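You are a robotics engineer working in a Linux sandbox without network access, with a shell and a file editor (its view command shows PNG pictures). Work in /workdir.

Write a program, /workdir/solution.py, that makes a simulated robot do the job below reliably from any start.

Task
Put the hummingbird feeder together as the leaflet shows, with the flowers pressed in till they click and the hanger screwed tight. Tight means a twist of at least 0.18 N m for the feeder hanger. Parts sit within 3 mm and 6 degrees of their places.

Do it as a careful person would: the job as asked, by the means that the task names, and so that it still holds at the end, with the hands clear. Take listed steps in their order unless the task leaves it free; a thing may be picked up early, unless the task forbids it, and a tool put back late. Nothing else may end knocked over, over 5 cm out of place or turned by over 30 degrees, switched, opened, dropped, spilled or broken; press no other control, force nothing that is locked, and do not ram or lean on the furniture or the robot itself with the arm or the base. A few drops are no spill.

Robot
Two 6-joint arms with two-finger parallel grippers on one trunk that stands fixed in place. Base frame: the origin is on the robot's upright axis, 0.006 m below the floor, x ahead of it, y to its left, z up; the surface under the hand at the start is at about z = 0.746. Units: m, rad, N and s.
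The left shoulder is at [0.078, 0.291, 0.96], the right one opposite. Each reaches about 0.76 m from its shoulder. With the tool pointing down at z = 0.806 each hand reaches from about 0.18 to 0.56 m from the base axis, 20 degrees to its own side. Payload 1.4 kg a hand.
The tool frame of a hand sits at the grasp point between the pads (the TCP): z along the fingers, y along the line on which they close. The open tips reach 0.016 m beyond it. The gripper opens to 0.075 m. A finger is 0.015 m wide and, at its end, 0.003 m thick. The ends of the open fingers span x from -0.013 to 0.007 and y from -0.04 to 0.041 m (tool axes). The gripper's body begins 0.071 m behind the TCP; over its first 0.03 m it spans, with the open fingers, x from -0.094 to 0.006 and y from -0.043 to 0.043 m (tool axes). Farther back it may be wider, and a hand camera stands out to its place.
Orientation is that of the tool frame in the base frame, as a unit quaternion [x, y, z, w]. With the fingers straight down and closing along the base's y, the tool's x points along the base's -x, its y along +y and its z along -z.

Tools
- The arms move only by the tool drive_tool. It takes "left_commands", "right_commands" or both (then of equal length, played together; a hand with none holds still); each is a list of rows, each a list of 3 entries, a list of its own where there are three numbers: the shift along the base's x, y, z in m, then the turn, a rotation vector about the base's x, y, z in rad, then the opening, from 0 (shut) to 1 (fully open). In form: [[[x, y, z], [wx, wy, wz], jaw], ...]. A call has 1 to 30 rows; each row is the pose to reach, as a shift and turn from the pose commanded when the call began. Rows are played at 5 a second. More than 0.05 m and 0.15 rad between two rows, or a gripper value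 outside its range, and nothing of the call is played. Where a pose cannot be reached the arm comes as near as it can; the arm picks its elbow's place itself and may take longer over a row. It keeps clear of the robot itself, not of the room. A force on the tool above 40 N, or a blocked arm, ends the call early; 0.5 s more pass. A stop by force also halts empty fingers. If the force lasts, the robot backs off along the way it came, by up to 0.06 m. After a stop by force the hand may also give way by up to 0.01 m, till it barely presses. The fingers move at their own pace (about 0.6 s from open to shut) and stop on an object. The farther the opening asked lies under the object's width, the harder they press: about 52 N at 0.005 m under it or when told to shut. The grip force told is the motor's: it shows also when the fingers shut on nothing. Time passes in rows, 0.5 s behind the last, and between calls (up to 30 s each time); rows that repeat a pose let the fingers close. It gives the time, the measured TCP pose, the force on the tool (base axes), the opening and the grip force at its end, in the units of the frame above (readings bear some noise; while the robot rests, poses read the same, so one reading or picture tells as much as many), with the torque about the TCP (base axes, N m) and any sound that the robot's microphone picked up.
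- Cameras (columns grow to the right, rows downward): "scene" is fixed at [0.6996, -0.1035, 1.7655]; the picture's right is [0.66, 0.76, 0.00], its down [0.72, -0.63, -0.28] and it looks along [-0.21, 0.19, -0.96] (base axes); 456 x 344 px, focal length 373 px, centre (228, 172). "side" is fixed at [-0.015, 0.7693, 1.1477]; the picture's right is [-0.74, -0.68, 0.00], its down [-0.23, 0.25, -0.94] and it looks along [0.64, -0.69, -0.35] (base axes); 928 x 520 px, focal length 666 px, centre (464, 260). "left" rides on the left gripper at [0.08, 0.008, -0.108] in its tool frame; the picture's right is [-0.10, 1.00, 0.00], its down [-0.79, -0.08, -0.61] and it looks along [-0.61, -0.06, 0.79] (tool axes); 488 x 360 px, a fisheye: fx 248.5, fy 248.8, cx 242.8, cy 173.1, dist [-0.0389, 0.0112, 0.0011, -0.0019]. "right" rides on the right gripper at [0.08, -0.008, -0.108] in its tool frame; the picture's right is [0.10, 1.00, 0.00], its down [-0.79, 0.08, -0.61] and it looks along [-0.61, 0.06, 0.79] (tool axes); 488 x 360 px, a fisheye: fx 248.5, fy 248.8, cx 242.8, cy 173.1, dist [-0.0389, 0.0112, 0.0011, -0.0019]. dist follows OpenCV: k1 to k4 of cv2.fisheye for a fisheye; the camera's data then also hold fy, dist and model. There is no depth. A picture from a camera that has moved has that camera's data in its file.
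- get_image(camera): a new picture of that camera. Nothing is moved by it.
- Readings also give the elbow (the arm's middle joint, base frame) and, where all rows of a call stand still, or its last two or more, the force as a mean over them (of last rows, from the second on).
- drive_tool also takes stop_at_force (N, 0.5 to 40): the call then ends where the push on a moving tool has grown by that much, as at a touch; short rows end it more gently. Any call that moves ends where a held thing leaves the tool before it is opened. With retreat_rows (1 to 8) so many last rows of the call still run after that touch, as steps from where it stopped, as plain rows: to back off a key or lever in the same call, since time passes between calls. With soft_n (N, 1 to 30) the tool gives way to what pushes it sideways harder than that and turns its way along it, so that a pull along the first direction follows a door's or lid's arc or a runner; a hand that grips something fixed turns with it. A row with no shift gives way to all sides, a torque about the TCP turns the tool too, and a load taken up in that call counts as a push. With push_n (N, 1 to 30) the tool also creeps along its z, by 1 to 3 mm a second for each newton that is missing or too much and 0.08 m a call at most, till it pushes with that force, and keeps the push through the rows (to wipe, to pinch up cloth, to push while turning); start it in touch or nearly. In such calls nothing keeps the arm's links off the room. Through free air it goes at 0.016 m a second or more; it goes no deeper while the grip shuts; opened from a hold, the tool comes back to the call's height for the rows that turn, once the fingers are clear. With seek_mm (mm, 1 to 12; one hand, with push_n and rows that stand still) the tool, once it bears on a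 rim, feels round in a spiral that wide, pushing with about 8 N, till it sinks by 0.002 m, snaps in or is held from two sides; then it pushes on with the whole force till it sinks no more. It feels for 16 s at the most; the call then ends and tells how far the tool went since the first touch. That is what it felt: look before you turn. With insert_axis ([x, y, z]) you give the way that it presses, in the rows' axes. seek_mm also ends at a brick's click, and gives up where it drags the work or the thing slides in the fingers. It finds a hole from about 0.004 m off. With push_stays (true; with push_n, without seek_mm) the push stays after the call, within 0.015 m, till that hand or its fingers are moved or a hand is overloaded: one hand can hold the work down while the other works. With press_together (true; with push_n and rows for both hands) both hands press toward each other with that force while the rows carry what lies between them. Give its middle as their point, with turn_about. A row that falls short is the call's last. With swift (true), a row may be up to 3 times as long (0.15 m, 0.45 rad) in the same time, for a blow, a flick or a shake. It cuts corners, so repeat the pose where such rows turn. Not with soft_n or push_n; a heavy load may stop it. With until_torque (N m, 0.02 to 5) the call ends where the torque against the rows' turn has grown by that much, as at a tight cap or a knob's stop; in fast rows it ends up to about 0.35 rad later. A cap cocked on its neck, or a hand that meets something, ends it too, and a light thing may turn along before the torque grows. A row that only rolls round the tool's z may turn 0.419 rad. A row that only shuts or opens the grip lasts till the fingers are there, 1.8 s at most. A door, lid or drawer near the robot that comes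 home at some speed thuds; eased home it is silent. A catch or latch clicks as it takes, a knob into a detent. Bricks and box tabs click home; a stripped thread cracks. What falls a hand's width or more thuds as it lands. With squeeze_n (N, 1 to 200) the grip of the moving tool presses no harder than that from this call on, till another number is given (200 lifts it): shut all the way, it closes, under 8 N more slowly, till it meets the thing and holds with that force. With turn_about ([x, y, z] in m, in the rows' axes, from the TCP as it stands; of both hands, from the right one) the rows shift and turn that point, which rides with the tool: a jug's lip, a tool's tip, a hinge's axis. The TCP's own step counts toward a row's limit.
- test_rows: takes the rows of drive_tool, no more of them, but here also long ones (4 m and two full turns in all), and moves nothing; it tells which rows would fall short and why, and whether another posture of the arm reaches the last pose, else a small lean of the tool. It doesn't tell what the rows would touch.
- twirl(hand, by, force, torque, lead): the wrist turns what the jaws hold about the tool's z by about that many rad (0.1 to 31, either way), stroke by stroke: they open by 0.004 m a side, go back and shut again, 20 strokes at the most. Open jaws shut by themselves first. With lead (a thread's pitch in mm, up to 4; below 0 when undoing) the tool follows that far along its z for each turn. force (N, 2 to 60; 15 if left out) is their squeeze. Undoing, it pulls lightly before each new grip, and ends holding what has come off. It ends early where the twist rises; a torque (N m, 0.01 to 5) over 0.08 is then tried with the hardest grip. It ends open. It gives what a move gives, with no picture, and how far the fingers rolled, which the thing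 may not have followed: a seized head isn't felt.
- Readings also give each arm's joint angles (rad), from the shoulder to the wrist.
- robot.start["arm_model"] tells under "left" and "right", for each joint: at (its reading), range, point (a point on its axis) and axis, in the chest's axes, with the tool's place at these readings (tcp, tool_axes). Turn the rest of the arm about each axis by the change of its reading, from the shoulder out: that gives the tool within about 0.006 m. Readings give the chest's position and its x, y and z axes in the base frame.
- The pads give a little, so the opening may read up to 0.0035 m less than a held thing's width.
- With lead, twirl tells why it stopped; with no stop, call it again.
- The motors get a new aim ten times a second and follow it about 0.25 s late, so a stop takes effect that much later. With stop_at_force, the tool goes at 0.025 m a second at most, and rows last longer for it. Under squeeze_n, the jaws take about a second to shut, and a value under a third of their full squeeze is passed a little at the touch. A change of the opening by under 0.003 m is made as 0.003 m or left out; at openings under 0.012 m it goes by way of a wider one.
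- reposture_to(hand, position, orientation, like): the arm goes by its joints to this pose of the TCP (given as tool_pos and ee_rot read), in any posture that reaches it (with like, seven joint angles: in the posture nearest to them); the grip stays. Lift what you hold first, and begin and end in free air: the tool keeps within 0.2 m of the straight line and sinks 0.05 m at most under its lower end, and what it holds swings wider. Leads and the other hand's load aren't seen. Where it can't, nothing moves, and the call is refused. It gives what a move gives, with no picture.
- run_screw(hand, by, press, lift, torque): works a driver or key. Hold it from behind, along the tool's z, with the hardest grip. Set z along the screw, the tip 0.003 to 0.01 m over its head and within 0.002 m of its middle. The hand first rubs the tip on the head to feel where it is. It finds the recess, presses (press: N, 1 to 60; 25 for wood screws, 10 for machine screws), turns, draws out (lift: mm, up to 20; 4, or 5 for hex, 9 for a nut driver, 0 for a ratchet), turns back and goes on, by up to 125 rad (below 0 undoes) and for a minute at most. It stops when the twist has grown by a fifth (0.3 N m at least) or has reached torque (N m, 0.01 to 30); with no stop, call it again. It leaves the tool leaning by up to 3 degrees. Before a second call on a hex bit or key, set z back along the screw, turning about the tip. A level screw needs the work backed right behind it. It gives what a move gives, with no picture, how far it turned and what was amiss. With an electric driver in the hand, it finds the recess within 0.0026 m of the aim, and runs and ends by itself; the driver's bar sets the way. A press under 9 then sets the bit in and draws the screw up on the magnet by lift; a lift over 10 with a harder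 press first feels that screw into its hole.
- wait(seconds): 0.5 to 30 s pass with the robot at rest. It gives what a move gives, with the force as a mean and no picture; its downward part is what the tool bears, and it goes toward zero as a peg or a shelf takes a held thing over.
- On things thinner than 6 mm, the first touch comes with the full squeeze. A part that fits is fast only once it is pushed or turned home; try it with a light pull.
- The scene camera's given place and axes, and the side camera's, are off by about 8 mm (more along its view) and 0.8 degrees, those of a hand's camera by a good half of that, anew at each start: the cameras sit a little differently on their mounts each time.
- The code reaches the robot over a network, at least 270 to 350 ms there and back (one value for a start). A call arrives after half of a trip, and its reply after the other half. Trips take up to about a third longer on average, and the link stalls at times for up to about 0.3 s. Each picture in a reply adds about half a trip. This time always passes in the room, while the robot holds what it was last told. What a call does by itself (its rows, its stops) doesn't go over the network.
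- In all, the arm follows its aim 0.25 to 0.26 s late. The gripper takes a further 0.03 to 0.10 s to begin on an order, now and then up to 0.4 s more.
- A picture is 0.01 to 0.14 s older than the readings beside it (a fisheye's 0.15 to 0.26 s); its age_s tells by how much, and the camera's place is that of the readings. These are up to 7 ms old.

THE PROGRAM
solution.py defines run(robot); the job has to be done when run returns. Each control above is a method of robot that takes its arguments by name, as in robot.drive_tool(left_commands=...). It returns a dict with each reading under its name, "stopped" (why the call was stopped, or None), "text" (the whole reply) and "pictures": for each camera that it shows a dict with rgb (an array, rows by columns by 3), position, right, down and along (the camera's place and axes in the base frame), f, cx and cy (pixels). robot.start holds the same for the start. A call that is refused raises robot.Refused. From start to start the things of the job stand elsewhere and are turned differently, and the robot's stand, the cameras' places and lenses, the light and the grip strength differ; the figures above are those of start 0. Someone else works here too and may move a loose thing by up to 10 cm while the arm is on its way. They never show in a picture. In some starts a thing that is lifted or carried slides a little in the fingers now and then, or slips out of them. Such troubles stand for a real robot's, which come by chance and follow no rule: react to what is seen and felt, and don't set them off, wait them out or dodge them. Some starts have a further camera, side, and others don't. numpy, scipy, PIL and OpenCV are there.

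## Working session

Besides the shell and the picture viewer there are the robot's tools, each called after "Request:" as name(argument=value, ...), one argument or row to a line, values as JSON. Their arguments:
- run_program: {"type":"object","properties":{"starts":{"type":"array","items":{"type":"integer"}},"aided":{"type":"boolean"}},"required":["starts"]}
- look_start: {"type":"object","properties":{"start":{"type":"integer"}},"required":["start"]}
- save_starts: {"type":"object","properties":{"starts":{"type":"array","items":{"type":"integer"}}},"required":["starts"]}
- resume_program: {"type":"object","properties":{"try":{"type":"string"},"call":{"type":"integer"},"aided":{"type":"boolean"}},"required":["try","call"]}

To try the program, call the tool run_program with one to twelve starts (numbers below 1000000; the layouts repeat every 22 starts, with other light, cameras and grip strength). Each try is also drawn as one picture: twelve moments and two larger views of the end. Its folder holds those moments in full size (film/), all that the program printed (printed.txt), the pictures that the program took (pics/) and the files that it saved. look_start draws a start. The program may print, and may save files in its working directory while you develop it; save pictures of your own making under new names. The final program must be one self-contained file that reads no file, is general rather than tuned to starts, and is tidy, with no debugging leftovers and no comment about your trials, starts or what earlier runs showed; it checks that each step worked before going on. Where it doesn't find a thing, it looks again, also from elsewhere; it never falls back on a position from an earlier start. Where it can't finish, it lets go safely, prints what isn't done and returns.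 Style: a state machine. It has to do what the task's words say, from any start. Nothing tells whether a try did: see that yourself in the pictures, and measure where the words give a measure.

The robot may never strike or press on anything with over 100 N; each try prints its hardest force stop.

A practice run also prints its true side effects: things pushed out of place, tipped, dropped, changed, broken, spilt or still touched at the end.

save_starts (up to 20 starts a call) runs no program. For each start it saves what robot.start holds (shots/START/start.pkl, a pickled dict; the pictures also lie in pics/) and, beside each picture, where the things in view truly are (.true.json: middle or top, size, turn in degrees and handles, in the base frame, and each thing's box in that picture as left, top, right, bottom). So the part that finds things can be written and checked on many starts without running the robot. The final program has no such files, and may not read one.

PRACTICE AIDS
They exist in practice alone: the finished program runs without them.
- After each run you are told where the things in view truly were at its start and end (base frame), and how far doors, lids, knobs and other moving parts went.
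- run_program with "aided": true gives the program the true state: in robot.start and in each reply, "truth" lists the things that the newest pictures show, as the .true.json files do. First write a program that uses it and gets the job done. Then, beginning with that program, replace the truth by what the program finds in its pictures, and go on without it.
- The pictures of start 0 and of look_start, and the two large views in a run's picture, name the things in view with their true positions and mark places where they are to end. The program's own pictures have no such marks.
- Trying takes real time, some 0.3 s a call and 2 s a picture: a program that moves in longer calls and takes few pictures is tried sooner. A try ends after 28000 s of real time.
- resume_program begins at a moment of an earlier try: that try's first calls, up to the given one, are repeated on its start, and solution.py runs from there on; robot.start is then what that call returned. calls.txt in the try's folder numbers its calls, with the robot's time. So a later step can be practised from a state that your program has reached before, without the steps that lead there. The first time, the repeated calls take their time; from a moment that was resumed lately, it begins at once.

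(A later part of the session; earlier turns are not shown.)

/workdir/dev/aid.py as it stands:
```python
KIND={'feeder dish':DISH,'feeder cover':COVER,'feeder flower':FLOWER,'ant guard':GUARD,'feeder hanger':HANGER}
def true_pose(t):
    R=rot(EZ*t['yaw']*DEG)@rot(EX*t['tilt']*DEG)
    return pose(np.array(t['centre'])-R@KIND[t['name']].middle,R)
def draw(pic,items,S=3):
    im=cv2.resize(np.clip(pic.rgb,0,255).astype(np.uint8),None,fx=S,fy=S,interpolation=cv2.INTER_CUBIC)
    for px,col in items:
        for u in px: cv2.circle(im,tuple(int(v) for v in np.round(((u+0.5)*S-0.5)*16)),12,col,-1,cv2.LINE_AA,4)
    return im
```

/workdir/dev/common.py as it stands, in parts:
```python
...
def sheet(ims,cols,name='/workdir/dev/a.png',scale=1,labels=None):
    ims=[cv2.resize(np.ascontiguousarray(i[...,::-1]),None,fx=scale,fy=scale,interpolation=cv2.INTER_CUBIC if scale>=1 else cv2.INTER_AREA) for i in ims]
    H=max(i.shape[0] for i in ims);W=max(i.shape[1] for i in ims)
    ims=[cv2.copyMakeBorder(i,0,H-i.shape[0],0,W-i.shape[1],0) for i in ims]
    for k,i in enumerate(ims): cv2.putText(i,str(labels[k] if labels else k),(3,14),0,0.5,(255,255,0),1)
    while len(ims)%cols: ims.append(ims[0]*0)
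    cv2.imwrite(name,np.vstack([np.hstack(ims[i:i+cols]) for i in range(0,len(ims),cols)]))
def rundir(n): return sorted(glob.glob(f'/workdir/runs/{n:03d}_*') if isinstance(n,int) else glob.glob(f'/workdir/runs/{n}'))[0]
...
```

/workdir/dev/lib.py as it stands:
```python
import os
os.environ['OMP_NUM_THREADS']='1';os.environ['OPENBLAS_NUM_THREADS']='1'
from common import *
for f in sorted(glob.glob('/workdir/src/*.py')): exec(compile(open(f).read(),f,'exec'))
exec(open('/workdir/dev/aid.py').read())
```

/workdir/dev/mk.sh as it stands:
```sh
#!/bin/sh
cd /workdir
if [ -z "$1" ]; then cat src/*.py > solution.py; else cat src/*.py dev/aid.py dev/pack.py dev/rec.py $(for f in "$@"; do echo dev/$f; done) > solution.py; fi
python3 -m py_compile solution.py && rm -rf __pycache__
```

```bash
cd /workdir && cat > dev/pv.py <<'EOF'
from common import *
import sys
d=rundir(sys.argv[1]); a,b=int(sys.argv[2]),int(sys.argv[3])
fs=[f for f in sorted(glob.glob(d+'/pics/*.png')) if a<=int(os.path.basename(f)[:3])<=b]
sheet([cv2.imread(f)[...,::-1] for f in fs],int(sys.argv[4]) if len(sys.argv)>4 else 5,scale=float(sys.argv[5]) if len(sys.argv)>5 else .65,labels=[os.path.basename(f)[:-4] for f in fs])
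print(len(fs))
EOF
ls runs/075_start7077/pics | grep png | tr '\n' ' ' | cut -c700-1250; cd dev; python3 pv.py 075_start7077 316 388 6 .55
```

```text
69_left.png 180_left.png 181_scene.png 183_left.png 185_left.png 188_left.png 193_left.png 195_left.png 197_left.png 200_left.png 212_left.png 213_scene.png 216_right.png 218_right.png 221_right.png 225_right.png 227_right.png 234_right.png 235_scene.png 237_right.png 239_right.png 243_right.png 248_right.png 250_right.png 252_right.png 254_right.png 264_right.png 265_scene.png 267_right.png 269_right.png 273_right.png 278_right.png 283_right.png 284_scene.png 288_left.png 290_left.png 293_left.png 298_left.png 300_left.png 302_left.png 305_left
30
```

View /workdir/dev/a.png

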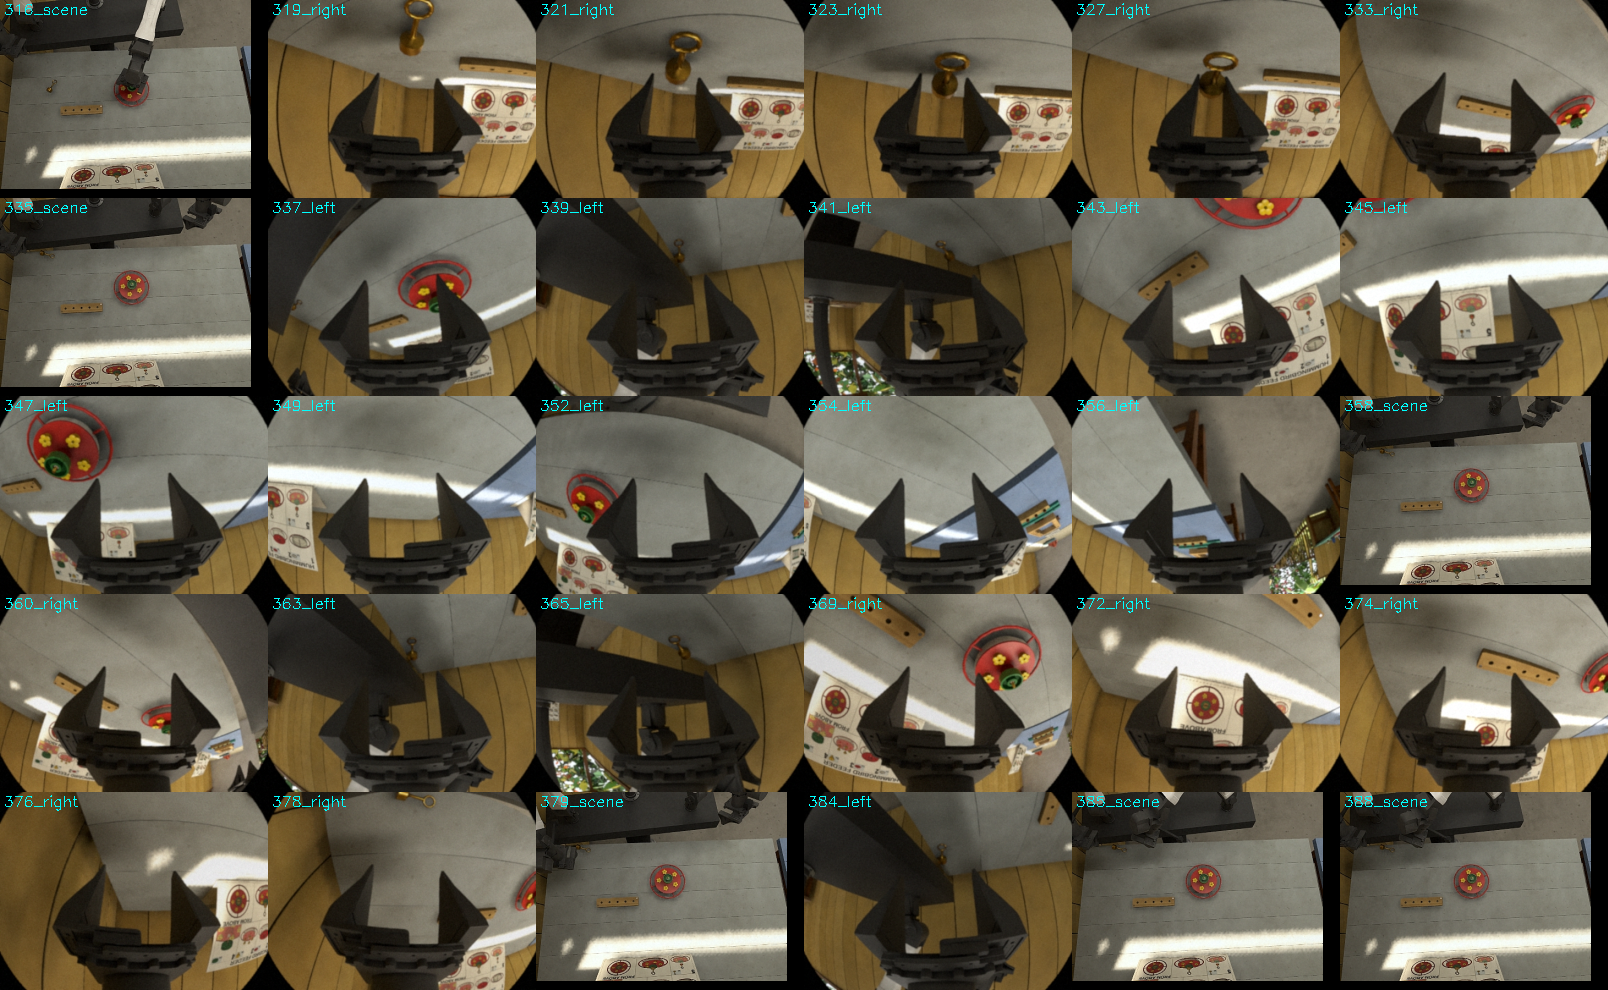

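```bash
cd /workdir && sed -n 128,140p src/e_world.py; sed -n 300,372p src/e_world.py; sed -n 1,264p src/c_shapes.py
```

```text
    def keeps_apart(self, tool):
        """Whether the hand would stay clear of its own shoulder, of the trunk and of the other, parked arm."""
        kinematics = self.kinematics
        wrist, camera = apply(tool, [kinematics.wrist, self.given_mount[:3, 3]])
        parked = kinematics.base * [1, -1, 1] + EX * 0.17
        return (kinematics.distance(camera) > 0.088 and kinematics.distance(wrist) > 0.125
                and kinematics.bearing(wrist) * self.side > -68 * DEG and norm((wrist - parked)[:2]) > 0.19)

    @lru_cache(maxsize=8)
    def links(self, joints):
        """Solids round the upper arm, the forearm, the wrist link and its motor."""
        tool, p, _ = self.kinematics.chain(joints + self.errors[self.OFFSET])
        p, wrist = apply(self.stand, p), apply(self.stand @ tool, self.kinematics.wrist)
            part.holder is holder and norm(part.local[:3, 3] - point) < 0.02 for part in self.all(shape))]

    def put_in(self, part, seat, doubt):
        """Starts again from a seat on the feeder, with a height that is known to so many mm."""
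        self.reset(part, seat[0], pose(seat[1]), spread_of([0.5, 0.5, doubt], [doubt, doubt, 10]))
        part.spin_known = False

    def bench(self):
        """The bench's frame: at the rack, with x along it and y away from the robot."""
        at = self.pose(self.one(RACK))
        away = np.arctan2(at[1, 3], at[0, 3])
        heading = away + wrap(np.arctan2(at[1, 1], at[0, 1]) - away, np.pi)
        return pose(at[:3, 3], rot(EZ * (heading - np.pi / 2)))

    def on_bench(self, places, inset):
        bench = self.bench()
        local = (places[..., :2] - bench[:2, 3]) @ bench[:2, :2]
        return ((local > BENCH_TOP[0] + inset) & (local < BENCH_TOP[1] - inset)).all(-1)

    def table_places(self):
        """A grid of places within reach and well inside the bench's edges."""
        places = np.mgrid[-0.2:0.8:0.01, -1:1:0.01].reshape(2, -1).T
        return places[self.on_bench(places, 0.1) & (self.reach(places) < 0.65)]

    def walls(self):
        """A point on each wall and the way into it; without the rack, the robot keeps to its own width."""
        if self.all(RACK):
            return [(apply(self.bench(), EX * WALL), self.bench()[:3, 0])]
        return [(side * EY * PLATFORM.corners[:, 1].max(), side * EY) for side in (1, -1)]

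    def put_down(self, part, at, doubt):
        """Starts again from a pose that is known to so many mm."""
        self.reset(part, None, at, spread_of([doubt] * 3, [10] * 3))
        part.spin_known = part.shape in (RACK, LEAFLET) or (part.shape is HANGER and tilt_of(at) > 1)
        if self.rests(part):
            self.settle(part)
        else:
            self.assume(self.frame(part)[1][2], 0.0, [6 * MM])

    def rests(self, part):
        """Whether the part lies on the table alone, and leans on nothing else."""
        at, shape = self.pose(part), part.shape
        doubt = np.sqrt(self.covariance[self.table_index[0], self.table_index[0]])
        on_edge = shape is HANGER and abs(at[2, 0]) > 0.3        # propped up by its own eye
        return (apply(at, shape.points)[:, 2].min() < self.table + 5 * MM + 2 * doubt and not on_edge
                and abs(shape.rest_near(at) - tilt_of(at)) < {DISH: 3, COVER: 4}.get(shape, 6) * DEG)

    def settle(self, part):
        """Uses that the part rests on the table."""
        for _ in range(2):
            at, change = self.frame(part)
            tilt = part.shape.rest_near(at)
            up = EZ * np.cos(tilt) + unit(at[2, :3] * [part.shape is not HANGER, 1, 0]) * np.sin(tilt)
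            rows, misses = change[3:5], turn_onto(at[:3, :3] @ up, EZ)[:2]
            if np.sin(tilt) > 0.1 and part.shape is not HANGER:      # free to roll
                hinge = unit(cross(EZ, at[:3, 2]))[None, :2]
                rows, misses = hinge @ rows, hinge @ misses
            self.assume(rows, misses, np.full(len(rows), 0.015 if np.sin(tilt) > 0.1 else 0.001))
            at, change = self.frame(part)
            change[2, self.table_index] -= 1
            self.assume(change[2], self.table - (part.shape.points @ up).min() - at[2, 3], [0.3 * MM])

    def attach(self, part, holder):
        """From now on the part moves with this holder."""
        at, change = self.frame(part)
        base, base_change = self.frame(holder)
        transfer = np.eye(len(self.covariance))
        transfer[part.index] = (np.kron(np.eye(2), base[:3, :3].T)
                                @ (change - lever(at[:3, 3] - base[:3, 3]) @ base_change))
        self.covariance = transfer @ self.covariance @ transfer.T
        part.holder, part.local = holder, inv(base) @ at

    def solids(self, without):
# ---------------------------------------------------------------------------
# Shapes (a part's origin is the middle of its underside, its z is its axis)
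# ---------------------------------------------------------------------------
def circle(radius, z, count=24, centre=(0, 0)):
    """Points on a level circle that is given in mm."""
    a = np.arange(count) * 2 * np.pi / count
    return np.stack([centre[0] + radius * np.cos(a), centre[1] + radius * np.sin(a), z + 0 * a], 1) * MM


def lathe(profile, count=24, centre=(0, 0)):
    """Corners of a turned solid, from (radius, height) pairs in mm."""
    return np.vstack([circle(r, z, count, centre) for r, z in profile])


def box(xs, ys, zs):
    """Corners of a box whose spans are given in mm."""
    return np.array([[x, y, z] for x in xs for y in ys for z in zs]) * MM


def bar(a, b, radius):
    """Corners of a round bar between two points; the radius is in mm."""
    end = circle(radius, 0, 8) @ rot(turn_onto(EZ, b - a)).T
    return np.vstack([a + end, b + end])


def sides_of(corners):
    return np.concatenate([corners[1:], corners[:1]]) - corners


def along(corners, spacing):
    """Evenly spaced points on a closed polygon, and the direction there."""
    sides = sides_of(corners)
    ends = np.cumsum(norm(sides, axis=1))
    count = int(min(max(ends[-1] / spacing, 8), 120))
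    at = (np.arange(count) + 0.5) * ends[-1] / count
    side = np.searchsorted(ends, at)
    direction = unit(sides[side])
    return corners[side] + sides[side] - direction * (ends[side] - at)[:, None], direction


class Hull:
    """A convex solid, for lines of sight and clearances."""

    def __init__(self, corners):
        self.corners = corners
        self.planes = np.unique(ConvexHull(corners).equations.round(6), axis=0)
        self.centre = (corners.max(0) + corners.min(0)) / 2
        self.radius = norm(corners - self.centre, axis=1).max()

    def heights(self, points):
        return points @ self.planes[:, :3].T + self.planes[:, 3]

    def distance(self, points):
        return self.heights(points).max(-1)

    def skin(self, spacing):
        """Its corners, and points on its edges about that far apart."""
        faces = self.corners[ConvexHull(self.corners).simplices]
        points = np.linspace(faces, np.roll(faces, 1, 1), 16).reshape(-1, 3)
        return np.vstack([self.corners, points[np.unique(points // spacing, axis=0, return_index=True)[1]]])

    def hides(self, eye, points, margin):
        """Which points lie behind the solid, grown by the margin, as seen from the eye."""
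        to_centre, reach = self.centre - eye, self.radius + 2 * abs(margin)
        if to_centre @ to_centre - (unit(points - eye) @ to_centre).max(initial=0)**2 > reach**2:
            return np.zeros(len(points), bool)
        a, b = self.heights(eye) - margin, self.heights(points) - margin
        share = a / np.where(a == b, 1e-12, a - b)
        enter = np.where(a > 0, np.where(b > 0, 2, share), 0).max(-1)
        leave = np.where((a <= 0) & (b > 0), share, 1).min(-1)
        return enter < leave


class Shape:
    """A kind of thing: how it looks, what room it takes and how it can rest on the table.

    colour, area (mm2) and anchor: the patch by which it is noticed, and that patch's middle.
    fold: how often its look repeats in a turn (0: round).  rests: tilts at which it can lie.
    lit and shaded: (colour, corners) of convex solids; from far above, the lit ones stand out
    against the shaded ones.  wires: (colour, closed polygon, radius).  holes: (colour, rim,
    +1 in an upper face or -1 in a lower one).  bulk: corners of the solids that block the view.
    brim: points on its thin outer pieces.  slack: how far (mm) all this may be off.
    """

    def __init__(self, name, colour, area, fold, rests, bulk, lit, shaded=(), wires=(), holes=(), brim=None,
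                 anchor=EZ * 14 * MM, slack=0.1):
        self.name, self.colour, self.area, self.fold, self.anchor = name, colour, area * MM**2, fold, anchor
        self.rests, self.slack = [tilt * DEG for tilt in rests], slack
        self.lit, self.shaded, self.wires, self.holes = list(lit), list(shaded), wires, holes
        self.hulls = [Hull(corners) for corners in bulk]
        self.screens = self.hulls + ([Hull(brim)] if shaded else [])
        self.solids = bulk + ([] if brim is None else [brim])
        self.points = np.vstack(self.solids)
        self.radius, self.height = norm(self.points[:, :2], axis=1).max(), self.points[:, 2].max()
        self.middle = EZ * self.height / 2
        self.extent = max(self.radius, self.height / 2)

    def outline(self, eye, focal):
        """Outline points seen from the eye, their outward directions and their colours."""
        view, distance = rot(turn_onto(EZ, self.middle - eye)), norm(self.middle - eye)
        pixel = distance / focal

        def flat(points):
            p = (points - eye) @ view
            return p[:, :2] / np.maximum(p[:, 2:], 1e-3)

        def rim(corners, spacing):
            points, tangent = along(corners, spacing * pixel)
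            return points, unit(cross(tangent, points - eye))

        pieces, areas = [], []
        for i, (colour, corners) in enumerate(self.lit + self.shaded):
            layer = int(i < len(self.lit) or eye[2] < self.height or distance < 0.16)
            xy = flat(corners)
            order = cv2.convexHull(xy.astype(np.float32), returnPoints=False)[:, 0]
            areas.append((colour, layer, xy[order]))
            pieces.append(rim(corners[order], 2) + (colour, layer))
        for colour, corners, radius in self.wires:
            points, out = rim(corners, 3)
            pieces += [(points + s * radius * out, s * out, colour, 1) for s in (1, -1)]
        for colour, corners, side in self.holes:
            if side * unit(eye - corners[0])[2] > 0.3 and (colour < DARK or pixel < 1.2 * MM):
                pieces.append(rim(corners[::side], 1.5 if colour < DARK else 3) + (colour, 2))
        points, out = (np.vstack([p[i] for p in pieces]) for i in (0, 1))
        colours, layers = (np.repeat([p[i] for p in pieces], [len(p[0]) for p in pieces]) for i in (2, 3))
        beside = points + 1.5 * pixel * out
        probes = np.stack([flat(beside), flat(points - 2.5 * pixel * out)])
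        keep = np.ones(len(points), bool)
        for colour, layer, polygon in areas:
            inward = sides_of(polygon)[:, ::-1] * [-1, 1]
            outer, inner = (probes @ inward.T >= (polygon * inward).sum(1)).all(-1)
            keep &= ~((colours == colour) & ((outer & (layers <= layer)) | (inner & (layers < layer))))
        for colour, corners, radius in self.wires:
            core = along(corners, radius)[0]
            gaps = norm(probes[0][:, None] - flat(core), axis=-1) * norm(core - eye, axis=1)
            keep &= (colours != colour) | (gaps.min(1) > radius)
        for hull in self.hulls:
            keep &= ~hull.hides(eye, np.where(layers[:, None] == 2, points, beside), -0.8 * MM)
        return points[keep], out[keep], colours[keep]

    def rest_near(self, at):
        return min(self.rests, key=lambda rest: abs(rest - tilt_of(at)))

    def resting(self, xy, level, tilt, heading=0.0):
        """The pose in which it lies on a level surface with its middle over xy."""
        axes = rot(EZ * heading) @ rot(EX * tilt)
        origin = np.asarray(xy)[:2] - (axes @ self.middle)[:2]
        return pose(np.r_[origin, level - (self.points @ axes[2]).min()], axes)


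PERCH_RADIUS, PERCH_Z = 90, 21
PORTS = circle(45, 11, 5)
EYE = circle(10.8, 0)[:, [0, 2, 1]] + EZ * 61 * MM
SHEET = pose(EZ * 5 * MM, rot(EX * 60 * DEG))        # the leaflet's face


def printed(x, y, half_width, half_height):
    """An ellipse on the leaflet, given in mm."""
    return apply(SHEET, circle(1, 0) * [half_width, half_height, 1] + np.array([x, y, 0]) * MM)


DISH = Shape(
    "dish", RED, 2500, 4, [0],
    bulk=[lathe([(57, 0), (68, 30)], 48), lathe([(5, 30), (5, 69)], 12), lathe([(2.5, 69), (2.5, 81)], 8)],
    lit=[(YELLOW, lathe([(2.6, 68), (2.6, 79.3), (1.7, 80.5)], 12))]
    + [(RED, bar(0.74 * end, end, 2.3)) for end in circle(PERCH_RADIUS, PERCH_Z, 4)],
    wires=[(RED, circle(PERCH_RADIUS, PERCH_Z), 2.6 * MM)],
    brim=lathe([(PERCH_RADIUS + 3, PERCH_Z), (PERCH_RADIUS, PERCH_Z + 3)], 48))
COVER = Shape(
    "cover", RED, 14000, 5, [0],
    bulk=[lathe([(62, 0), (68, 8), (68, 11), (55, 11), (42, 11), (28, 11)], 48), lathe([(15, 11), (15, 31)])],
    lit=[(RED, lathe([(67.9, 8.5), (68, 11)], 72)), (RED, lathe([(15, 11), (15, 31)]))],
    holes=[(RED, port + circle(4.7, 0, 16), 1) for port in PORTS] + [(RED, circle(5.7, 31, 16), 1)])
FLOWER = Shape(
    "flower", YELLOW, 500, 5, [0, 180, 73],
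    bulk=[lathe([(4, 0), (4, 10.7)], 12), lathe([(8.9, 10.7), (8.9, 21)], 12)],
    lit=[(YELLOW, lathe([(5.2, 21.7), (4.2, 22.4), (2, 22.9)], 16, c / MM)) for c in circle(7.4, 0, 5)],
    shaded=[(YELLOW, lathe([(3.2, 0), (4.2, 1.3), (4.2, 10.7)], 16)), (YELLOW, lathe([(8.9, 10.7), (8.9, 21)]))]
    + [(YELLOW, np.vstack([circle(5.2, 21.7, 16, c / MM), circle(3.6, 12.5, 8, 0.77 * c / MM)]))
       for c in circle(7.4, 0, 5)],
    holes=[(YELLOW, circle(2.2, 22, 10), 1)], brim=lathe([(12, 21), (12, 23)]))
GUARD = Shape(
    "ant guard", GREEN, 1700, 0, [0, 180, 90],
    bulk=[lathe([(24, 0), (24, 16), (12, 16)], 32)],
    lit=[(GREEN, lathe([(23.9, 0.3), (23.9, 15.7)], 40))],
    holes=[(BRIGHT, circle(21, 16, 40), 1), (DARK, circle(9.7, 16), 1), (BRIGHT, circle(5.7, 16), 1),
           (BRIGHT, circle(5.7, 0), -1)])
HANGER = Shape(
    "hanger", YELLOW, 1000, 2, [0, 102],
    bulk=[lathe([(14, 0), (14, 16.5)]), lathe([(2.7, 16.5), (2.7, 34), (2.7, 50)], 8)],
    lit=[(YELLOW, lathe([(13.1, 0), (13.8, 0.7), (13.8, 15.7), (13.1, 16.4)], 32)),
         (YELLOW, lathe([(7, 16.4), (2.8, 21)], 12)), (YELLOW, lathe([(2.8, 17), (2.8, 50)], 12))],
    wires=[(YELLOW, EYE, 1.9 * MM)], holes=[(YELLOW, circle(3, 0, 12), -1)],
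    brim=np.vstack([EYE * 1.18 - EZ * 11 * MM + EY * y * MM for y in (-2, 2)]))
RACK = Shape(
    "rack", YELLOW, 9000, 2, [0], slack=0.7,
    bulk=[box((-104, 104), (-22, 22), (0, 15))],
    lit=[(YELLOW, box(np.linspace(-104, 104, 7), (-22, 22), (0, 15)))],
    holes=[(YELLOW, circle(5, 15, 16, (x, 0)), 1) for x in range(-80, 81, 40)])
LEAFLET = Shape(
    "leaflet", RED, 1200, 1, [0], slack=4, anchor=printed(127, 61, 0, 0)[0],
    bulk=[np.vstack([apply(SHEET, box((-212, 212), (-4, 300), (-4,))), box((-212, 212), (190,), (0,))])],
    lit=[(RED, printed(*disc)) for disc in ((127, 61, 37, 37), (-25, 54, 50, 27), (-151, 38, 33, 18),
                                            (-49, 196, 33, 19), (51, 183, 33, 18))]
    + [(GREEN, printed(153, 199, 24, 19))])

FIXTURES = (LEAFLET, RACK)
# The bench's top and the wall at its right end, measured from the rack that is screwed to it.
BENCH_TOP = np.array([[-860, -330], [370, 530]]) * MM
WALL = 395 * MM
COUNTS = {LEAFLET: 1, RACK: 1, COVER: 1, DISH: 1, GUARD: 1, HANGER: 1, FLOWER: 5}
# Heights of the parts' undersides at home: over the dish's underside, and a flower's over its port.
SEATS = {COVER: 23 * MM, FLOWER: -10.7 * MM, GUARD: 54 * MM, HANGER: 70 * MM}


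class Gripper:
    """The gripper's solids and its fingers' outline in the tool frame, at one opening."""

    name, fold, middle = "gripper", 0, np.zeros(3)
    EDGE = np.array([[-58, 0.8, -46.5], [-16.2, 0.2, 1.7], [-3.7, 0.1, 14.9], [6.2, 0.3, 15.8],
                     [6.8, 2.7, 15.5], [6.6, 7.6, -11.5], [6.3, 23.0, -47.7]]) * MM
    TIP = np.array([[7, 0, 16], [7, 2.7, 16], [-3, 0, 16], [-3, 2.7, 16],
                    [7, 0, -11.5], [7, 7.6, -11.5], [-28, 0, -11.5], [-24, 7.6, -11.5]]) * MM
    ROOT = np.vstack([TIP[4:], box((7, -68), (0, 24), (-48, -52))])
    BODY = [Hull(box((-94, 6), (-52, 52), (-71, -110))),
            Hull(lathe([(32, -110), (32, -200)], 12, (-44, 0))),
            Hull(bar(np.array([-20, 0, -118]) * MM, np.array([87, 0, -118]) * MM, 6)),
            Hull(np.vstack([box((71, 103), (-20, 20), (-118,)), box((87,), (-20, 20), (-102, -134))]))]

    def __init__(self, width):
        self.width = width
        fingers = [Hull((corners + EY * width / 2) * [1, side, 1])
                   for corners in (self.TIP, self.ROOT) for side in (1, -1)]
        span = width / 2 / MM + 24
        self.hulls = fingers + [Hull(box((7, -94), (-span, span), (-52, -72)))] + self.BODY

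    @cached_property
    def points(self):
        """Points on its surface, closest together at the fingertips, and round its camera and the wrist."""
        camera, wrist = self.BODY[-1], lathe([(80, -135), (80, -198)], 24, (-44, 0))
        return np.vstack([hull.skin((4 if i < 2 else 14) * MM) for i, hull in enumerate(self.hulls[:-1])]
                         + [camera.centre + 1.15 * (camera.skin(8 * MM) - camera.centre), wrist])

    def outline(self, eye, focal):
        points, out = [], []
        for side in (1, -1):
            edge = (self.EDGE + EY * self.width / 2) * [1, side, 1]
            for a, b, count in zip(edge, edge[1:], (7, 8, 4, 2, 9, 10)):
                p = np.linspace(a, b, count + 2)[1:-1]
                points.append(p)
                out.append(side * unit(cross(b - a, p - eye)))
        points = np.vstack(points)
        return points, np.vstack(out), np.full(len(points), DARK)


@lru_cache(maxsize=None)
def gripper_by_tenths(tenths):
    return Gripper(tenths * 0.1 * MM)


def gripper_at(width):
    return gripper_by_tenths(round(width / (0.1 * MM)))
```

```bash
cd /workdir && cat dev/xlib.py; echo ------; cat dev/x_far.py | head -40; echo -----; cat dev/t73.py | head -60; echo ----; cat dev/t72.py | head -50; ls shots | wc -l; nproc
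```

```text
GRIP={DISH:(56,10,6),COVER:(24,30,7),FLOWER:(22,23,8),GUARD:(11,48,9),HANGER:(11,28,8)}
def tool_on(shape,at,yaw,pitch,g=None):
    h,w,d=g or GRIP[shape]; axes=tool_axes(yaw,pitch)
    return pose(apply(at,EZ*h*MM)-axes[:,2]*d*MM,axes)
def mm(v): return (np.asarray(v)*1e3).round(1)
def st6(s): return f'{mm(s[:3])} {(s[3:]/DEG).round(1)}'
class Lab(Rig):
    def begin(s):
        W=s.world; s.L,s.R=W.arms['left'],W.arms['right']
        T=list(REC.truth)
        for a in(s.L,s.R): s.park(a)
        p=s.picture('scene')
        T=REC.truth+[t for t in T if all(norm(np.array(t['centre'])-u['centre'])>.01 for u in REC.truth)]
        W.table=T[0]['centre'][2]-KIND[T[0]['name']].middle[2] if T[0]['tilt']==0 else W.table
        for t in T: W.add(KIND[t['name']],true_pose(t),4)
        s.P={k:[p for p in W.parts if p.shape is k] for k in GRIP}
        s.report(W.see(p))
        for a in(s.L,s.R):
            for w in (50,75):
                s.grip(a,w*MM); f=W.see_fingers(s.picture(a.name)); say('fingers',f.support,mm(a.errors[20:]))
            d=W.middle(s.P[DISH][0]); b=a.kinematics.bearing(d)
            for db,r,h,p in ((0,.27,.95,0),(.35,.35,.9,15),(-.2,.33,.9,10)):
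                t=s.station(a,b+db*np.sign(a.kinematics.base[1]),r,h,p*DEG)
                s.travel(a,t); s.look(a.name)
            s.park(a)
    def report(s,F):
        say('  see',' '.join(f'{p.shape.name[0]}:{f.support:.2f}/{f.surprise:.0f}/{f.share:.1f}' for p,f in F.items() if f.share>0.15)); return F
    def look(s,c): return s.report(Rig.look(s,c))
    def true(s,part):
        c=[t for t in REC.truth if KIND[t['name']] is part.shape]
        if not c: return None
        t=min(c,key=lambda t:norm(t['centre']-s.world.middle(part)))
        return f"{part.shape.name} true {mm(t['centre'])} tilt {t['tilt']} yaw {t['yaw']} est-true {mm(s.world.middle(part)-t['centre'])} tilt {tilt_of(s.world.pose(part))/DEG:.1f}"
    def pick(s,a,part,yaw,pitch,g=None,squeeze=200,lift=.03):
        W=s.world; g=g or GRIP[part.shape]; G=lambda:tool_on(part.shape,W.pose(part),yaw,pitch,g)
        s.park(W.arms[OTHER[a.name]])
        s.servos[a].opening=min(g[1]+22,75)*MM
        s.travel(a,moved(G(),EZ*.05)); f=s.look(a.name)[part]
        if not f.good:
            t=min([t for t in REC.truth if KIND[t['name']] is part.shape],key=lambda t:norm(t['centre']-W.middle(part)))
            if norm(t['centre']-W.middle(part))>.012:
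                say('moved'); W.put_on_table(part,true_pose(t),5); s.travel(a,moved(G(),EZ*.05)); s.look(a.name)
        s.glide(a,moved(G(),EZ*.015)); s.look(a.name)
        s.settle(a,G()); s.look(a.name); say('before',s.true(part),st6(step_to(a.tool,G())))
        r=s.grip(a,0,squeeze_n=squeeze); say('gripped',mm(a.width),REC.last[a.name+'_grasp_force'],r)
        W.attach(part,a); W.loosen(part,spread_of([.7,1.5,.7],[1,1,1],a.tool[:3,:3]))
        if part.shape is FLOWER: part.spin_known=False; W.loosen(part,spread_of([0]*3,[0,0,10],W.pose(part)[:3,:3]))
        s.glide(a,moved(a.tool,EZ*lift)); s.look(a.name); say('lifted',s.true(part),a.force,mm(a.width))
    def tool_for(s,part,at): return at@inv(part.local)
    def put(s,a,part,at,hover=.015):
        W=s.world
        s.travel(a,moved(s.tool_for(part,at),EZ*hover)); s.look(a.name)
        G=s.tool_for(part,at)
        r=s.glide(a,moved(G,-EZ*.001),.003,free=False); say('down',st6(step_to(G,a.tool)),a.force,extra(REC.last))
        s.release(a,part); W.loosen(part,spread_of([1,1,2],[3,3,3])); W.settle(part)
        s.glide(a,moved(a.tool,EZ*.04)); s.look(a.name); say('put',s.true(part))
    def release(s,a,part,holder=None):
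        s.world.attach(part,holder); r=s.grip(a,a.width+16*MM); say('released',extra(REC.last))
    def plumb(s,part,point,yaw,tilt=0):
        """tool pose that has the held part's origin at point with that tilt"""
        lean=np.arctan2(-part.local[0,2],-part.local[2,2])
        t=pose((0,0,0),tool_axes(yaw,lean+tilt))@part.local
        return s.tool_for(part,pose(point,rot(turn_onto(t[:3,2],-tool_axes(yaw,tilt)[:,2]))@t[:3,:3]))
    def bring(s,part,goals,squeeze=200):
        W=s.world
        for i in range(5):
            t0=time.time(); P=Planner(W,part); P.add_goals(goals(P)); h=P.best_pick(); say('pick',h.arm.name,h.yaw/DEG,h.pitch/DEG,h.tilt/DEG,P.cost_from(h),time.time()-t0)
            g=np.array(grip_for(part.shape,h.pitch-h.tilt))/MM; g[1]+=h.gap/MM-22; a=h.arm
            s.pick(a,part,h.yaw,h.pitch,tuple(g),squeeze)
            c,h,final=P.next[grasp_key(a,h.pitch-h.tilt)]; say('release',final,h.yaw/DEG,h.pitch/DEG,h.tilt/DEG,h.point)
            if final: return h
            def at():
                t=s.plumb(part,(0,0,0),h.yaw,h.tilt)@part.local
                return moved(t,np.r_[(h.point-apply(t,EZ*g[0]*MM))[:2],W.table-apply(t,part.shape.points)[:,2].min()])
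            s.travel(a,moved(s.tool_for(part,at()),EZ*.025)); W.loosen(part,spread_of([.3]*3,[1,4,1],a.tool[:3,:3])); s.look(a.name); say(s.true(part))
            s.put(a,part,at(),.01)
            t=min([t for t in REC.truth if KIND[t['name']] is part.shape],key=lambda t:norm(t['centre']-W.middle(part)))
            if t['tilt']==0 and part.shape is HANGER: W.put_on_table(part,true_pose(t),3)
    def onto_rod(s,part,z0):
        W=s.world; dish=s.P[DISH][0]
        h=s.bring(part,lambda P:[h._replace(cost=h.cost+((h.pitch-.3)/.35)**2) for h in P.holds(moved(W.pose(dish),EZ*z0*MM),YAWS)]); a=h.arm
        G=lambda z:s.plumb(part,apply(W.pose(dish),EZ*z*MM),h.yaw)
        s.travel(a,G(105)); s.look(a.name); s.settle(a,G(86)); s.look(a.name); say(s.true(part),s.true(dish))
        for z in (76,64,z0-1):
            s.glide(a,G(z),.003 if z>60 else .008,free=False); say(z,st6(step_to(G(z),a.tool)),a.force,extra(REC.last))
        s.release(a,part,dish); W.loosen(part,spread_of([1,1,3],[2,2,2])); W.loosen(dish,spread_of([2,2,0],[0,0,2]))
        s.glide(a,moved(a.tool,EZ*.05)); s.look(a.name); say(s.true(part),s.true(dish),mm(part.local[:3,3]))
    def closeups(s,a,part,views):
        W=s.world; s.park(W.arms[OTHER[a.name]]); s.servos[a].opening=.075
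        for dyaw,pitch,elev,dist in views:
            m=W.middle(part); yaw=a.kinematics.bearing(m)+dyaw*DEG; ax=tool_axes(yaw,pitch*DEG)
            for dist in np.arange(dist,.25,.01):
                eye=m+dist*(EZ*np.sin(elev*DEG)-rot(EZ*yaw)[:,0]*np.cos(elev*DEG)); T=pose(eye-ax@a.mount[:3,3],ax)
                c=Relief(W).clearance(T[None],gripper_at(.075).points)[0]
                if c>.008: break
            say('view',pitch,elev,dist)
            if c<.006 or a.posture(T)[1]<.02: say('skip view',c); continue
            s.travel(a,moved(T,EZ*.012)); s.glide(a,T); s.hold(a,2); s.look(a.name); say('closeup',part.shape.name)
------
def main(robot):
    now=robot.wait(seconds=0.5); s=pickle.load(open('/workdir/dev/w7042.pkl','rb'))
    robot.start=pickle.load(open('/workdir/shots/7042/start.pkl','rb')); robot.log[0]=('start',{},robot.start); J=Job(robot); W=J.world; k=len(s['used'])
    C=np.zeros((k,k)); C[np.triu_indices(k)]=s['cov']; C=C+np.triu(C,1).T; W.covariance=np.zeros((s['n'],)*2); W.covariance[np.ix_(s['used'],s['used'])]=C
    W.table=s['table']
    for k,v in s['stands'].items(): W.stands[k][0][:]=v
    for h,a in s['arms'].items():
        for k,v in a.items(): setattr(W.arms[h],k,v.copy() if v.ndim else float(v))
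        W.arms[h].read(now); J.servos[W.arms[h]].restart()
    W.parts=[Part(None,None,None) for _ in s['parts']]
    for p,d in zip(W.parts,s['parts']):
        vars(p).update(d); p.shape={q.name:q for q in COUNTS}[d['shape']]; h=d['holder']; p.holder=None if h is None else W.arms[h] if isinstance(h,str) else W.parts[h]
        p.index=next(q for q in W.slots if q[0]==p.index[0])
    J.part=next(p for p in W.all(FLOWER) if not p.done); J.clicks=4
    drive_job(J,State.CHOOSE,lambda J,s:FLOWER not in J.world.unfinished())
run=recorded(main)
-----
from snap import *
for run in sorted(glob.glob('/workdir/runs/058*')):
    run=os.path.basename(run); T=open(rundir(run)+'/o.txt').read().split('\n')
    n=int([l for l in T if '== APPROACH hanger' in l][0].split()[0]); J,P=restore(run,n); W=J.world; J.part=W.one(HANGER); o=run[4:]
    for on in (0,1):
        keep=Planner.cost_to
        if not on: Planner.cost_to=lambda s,p:0
        pl=J.planner(); pk=pl.best_pick(); Planner.cost_to=keep
        if pk:
            g=pl.next[pk.grasp]; b=lambda p:np.round(apply(inv(W.bench()),p)[:2]*100).astype(int)
            o+=f' | {pk.arm.name[0]} {b(pk.point)} -> {b(g[1].point)} c{g[0]:.1f} t{g[1].tilt/DEG:.0f}'
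    print(o)
----
import glob,re,pickle,sys,numpy as np
from lib import *
rows=[]
for o in sorted(glob.glob(f'/workdir/runs/{sys.argv[1]}*/o.txt')):
    T=open(o).read().split('\n'); L=pickle.load(open(o[:-5]+'log.pkl','rb')); S=pickle.load(open(o[:-5]+'snaps.pkl','rb')); st=[(i,l.split()) for i,l in enumerate(T) if ' == ' in l]
    for k,(i,w) in enumerate(st):
        if w[2]!='PRESS' or st[k-1][1][2]!='INSERT': continue
        a=int(w[0]); b=int(st[k+1][1][0]); h='left' if 'left_commands' in L[b][1] else 'right'
        pk=[l for l in T[:i] if ' pick flower' in l][-1]; pitch,tilt=map(int,re.search(r'p(-?\d+) t(-?\d+)',pk).groups())
        def geo(n):
            s=S[n]; p=[p for p in s['parts'] if p['holder']==h][0]; l=p['local']
            g=apply(l,EZ*.0215)*1e3
            return apply(inv(l),gripper_at(float(s['arms'][h]['width'])).points)[:,2].min()*1e3-10.7,g[0],g[2],np.degrees(np.arctan2(-l[0,2],-l[2,2])),np.degrees(l[1,2])
        rows.append((*geo(max(k for k in S if k<=a)),pitch,abs(tilt),b-a-1,st[k+3][1][2]=='REGRIP'))
R=np.array(rows); np.set_printoptions(precision=1,suppress=True,linewidth=150)
print(len(R),'tip ahead depth lean roll pitch tilt pushes regrip')
for m in (R[:,6]<30,R[:,6]>30): print(m.sum()); print(np.percentile(R[m],[0,10,50,90,100],axis=0))
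print(R[R[:,8]>0])
225
2
```

Request:
save_starts(
  starts=[7077],
)

```text
shots/7077: start.pkl, pics/000_scene.true.json, pics/000_right.true.json, pics/000_left.true.json, pics/000_side.true.json
```

```bash
cd /workdir && dev/mk.sh trace.py && grep -n "def drive_job" -A22 dev/*.py | head -60; grep -n "def restored" -A14 dev/x_base.py
```

```text
dev/res.py:24:def drive_job(J,state,stop=lambda J,state:False):
dev/res.py-25-    for _ in range(MAX_STEPS):
dev/res.py-26-        if state is State.DONE or stop(J,state): return
dev/res.py-27-        try: state=getattr(J,state.value)()
dev/res.py-28-        except Setback as e:
dev/res.py-29-            print(state.value,e); J.setbacks+=1; state=State.RECOVER if J.setbacks<8 else State.GIVE_UP
```

Request:
run_program(
  starts=[7077],
  aided=true,
)

```text
start 7077: the program ran to its end; ended at 941 s after 466 calls; force stops 0; side effects: none; picture: runs/077_start7077/film.png
truly, at the start (base frame, m): feeder dish middle [0.419, 0.133, 0.775], turned 15.0 degrees; feeder cover middle [0.55, 0.345, 0.75], turned 14.0 degrees; ant guard middle [0.688, -0.037, 0.742], turned 162.0 degrees; feeder flower middle [0.382, -0.221, 0.746], turned -13.0 degrees; feeder flower middle [0.618, 0.095, 0.746], turned 92.0 degrees; feeder flower middle [0.575, 0.04, 0.746], turned -37.0 degrees; feeder flower middle [0.361, -0.077, 0.746], turned -150.0 degrees; feeder flower middle [0.545, -0.22, 0.746], turned -132.0 degrees; feeder hanger middle [0.342, -0.274, 0.744], turned -119.0 degrees
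truly, at the end (base frame, m): feeder dish middle [0.416, 0.131, 0.775], turned -2.0 degrees; feeder cover middle [0.415, 0.131, 0.773], turned -38.0 degrees; ant guard middle [0.416, 0.131, 0.796], turned 172.0 degrees; feeder flower middle [0.4, 0.089, 0.769], turned -1.0 degrees; feeder flower middle [0.403, 0.175, 0.769], turned 73.0 degrees; feeder flower middle [0.451, 0.103, 0.769], turned -100.0 degrees; feeder flower middle [0.37, 0.133, 0.769], turned -152.0 degrees; feeder flower middle [0.453, 0.156, 0.769], turned -146.0 degrees; feeder hanger middle [0.416, 0.131, 0.841], turned -23.0 degrees
grasp: the flower is not between the fingers
grasp: stopped in row 6 (right hand): the held thing left the tool; the commanded pose is now the measured one
The feeder is put together.
```

```bash
cd /workdir && dev/mk.sh && cmp solution.py dev/final_074.py && cat dev/res.py && grep -n "hanger" runs/077_start7077/o.txt | head -12; cd dev; python3 - <<'EOF'
from common import *
d=rundir('075_start7077')
ims=[]
for f,c in (('384_left',(250,110)),('365_left',(275,95)),('378_right',(270,40)),('379_scene',(85,98))):
    im=cv2.imread(f'{d}/pics/{f}.png')[...,::-1]; q=55 if 'scene' not in f else 30; k=200/q
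    ims.append(cv2.warpAffine(np.clip(im*1.5,0,255).astype(np.uint8),np.array([[k,0,200-k*c[0]],[0,k,200-k*c[1]]]),(400,400),flags=cv2.INTER_CUBIC))
sheet(ims,4)
EOF
```

```text
def restored(robot,run,n):
    """a live Job with the world of that run's picture n"""
    D='/workdir/runs/'+run; S=pickle.load(open(D+'/snaps.pkl','rb')); L=pickle.load(open(D+'/log.pkl','rb')); s=S[n]
    robot.start=L[0][2]; robot.log[0]=L[0]; J=Job(robot); W=J.world; k=len(s['used'])
    for h,a in W.arms.items():
        cmd=a.reading.copy()
        for name,kw,p in L[1:n]:
            if name=='drive_tool':
                robot.last=p; a.read(p)
                if h+'_commands' in kw:
                    row=kw[h+'_commands'][-1]; cmd=a.reading.copy() if p['stopped'] else moved(cmd,np.r_[row[0],row[1]]); J.servos[a].opening=row[2]*FULL_OPENING
        J.servos[a].restart(); J.servos[a].command=cmd
    C=np.zeros((k,k)); C[np.triu_indices(k)]=s['cov']; C=C+np.triu(C,1).T; W.covariance=np.zeros((s['n'],)*2); W.covariance[np.ix_(s['used'],s['used'])]=C
    W.table=s['table']
    for k,v in s['stands'].items(): W.stands[k][0][:]=v
    for h,a in s['arms'].items():
        for k,v in a.items(): setattr(W.arms[h],k,v.copy() if v.ndim else float(v))
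    W.parts=[Part(None,None,None) for _ in s['parts']]
    for p,d in zip(W.parts,s['parts']):
        vars(p).update(d); p.shape={q.name:q for q in COUNTS}[d['shape']]; h=d['holder']; p.holder=None if h is None else W.arms[h] if isinstance(h,str) else W.parts[h]
        p.index=next(q for q in W.slots if q[0]==p.index[0])
        if isinstance(p.holder,Arm): J.part=p; J.arm=p.holder
    return J
def drive_job(J,state,stop=lambda J,state:False):
    for _ in range(MAX_STEPS):
        if state is State.DONE or stop(J,state): return
        try: state=getattr(J,state.value)()
        except Setback as e:
            print(state.value,e); J.setbacks+=1; state=State.RECOVER if J.setbacks<8 else State.GIVE_UP
25:31 adopt? hanger 0.72 [340 -278 744] 102
271:308 == APPROACH hanger cpu 73 t 593
273:311 pick hanger r [363 -288 751] y331 p50 t102 r0 g20 c1.1
274:311 == GRASP hanger cpu 77 t 606
279:321 == RECOVER hanger cpu 78 t 623
281:325 adopt? hanger 0.69 [341 -274 744] 102
283:325 == SEARCH hanger cpu 87 t 629
285:325 == CHOOSE hanger cpu 87 t 629
287:326 == APPROACH hanger cpu 87 t 629
289:328 pick hanger r [360 -287 750] y328 p50 t102 r0 g20 c1.1
290:328 == GRASP hanger cpu 91 t 646
295:337 == CARRY hanger cpu 91 t 661
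```

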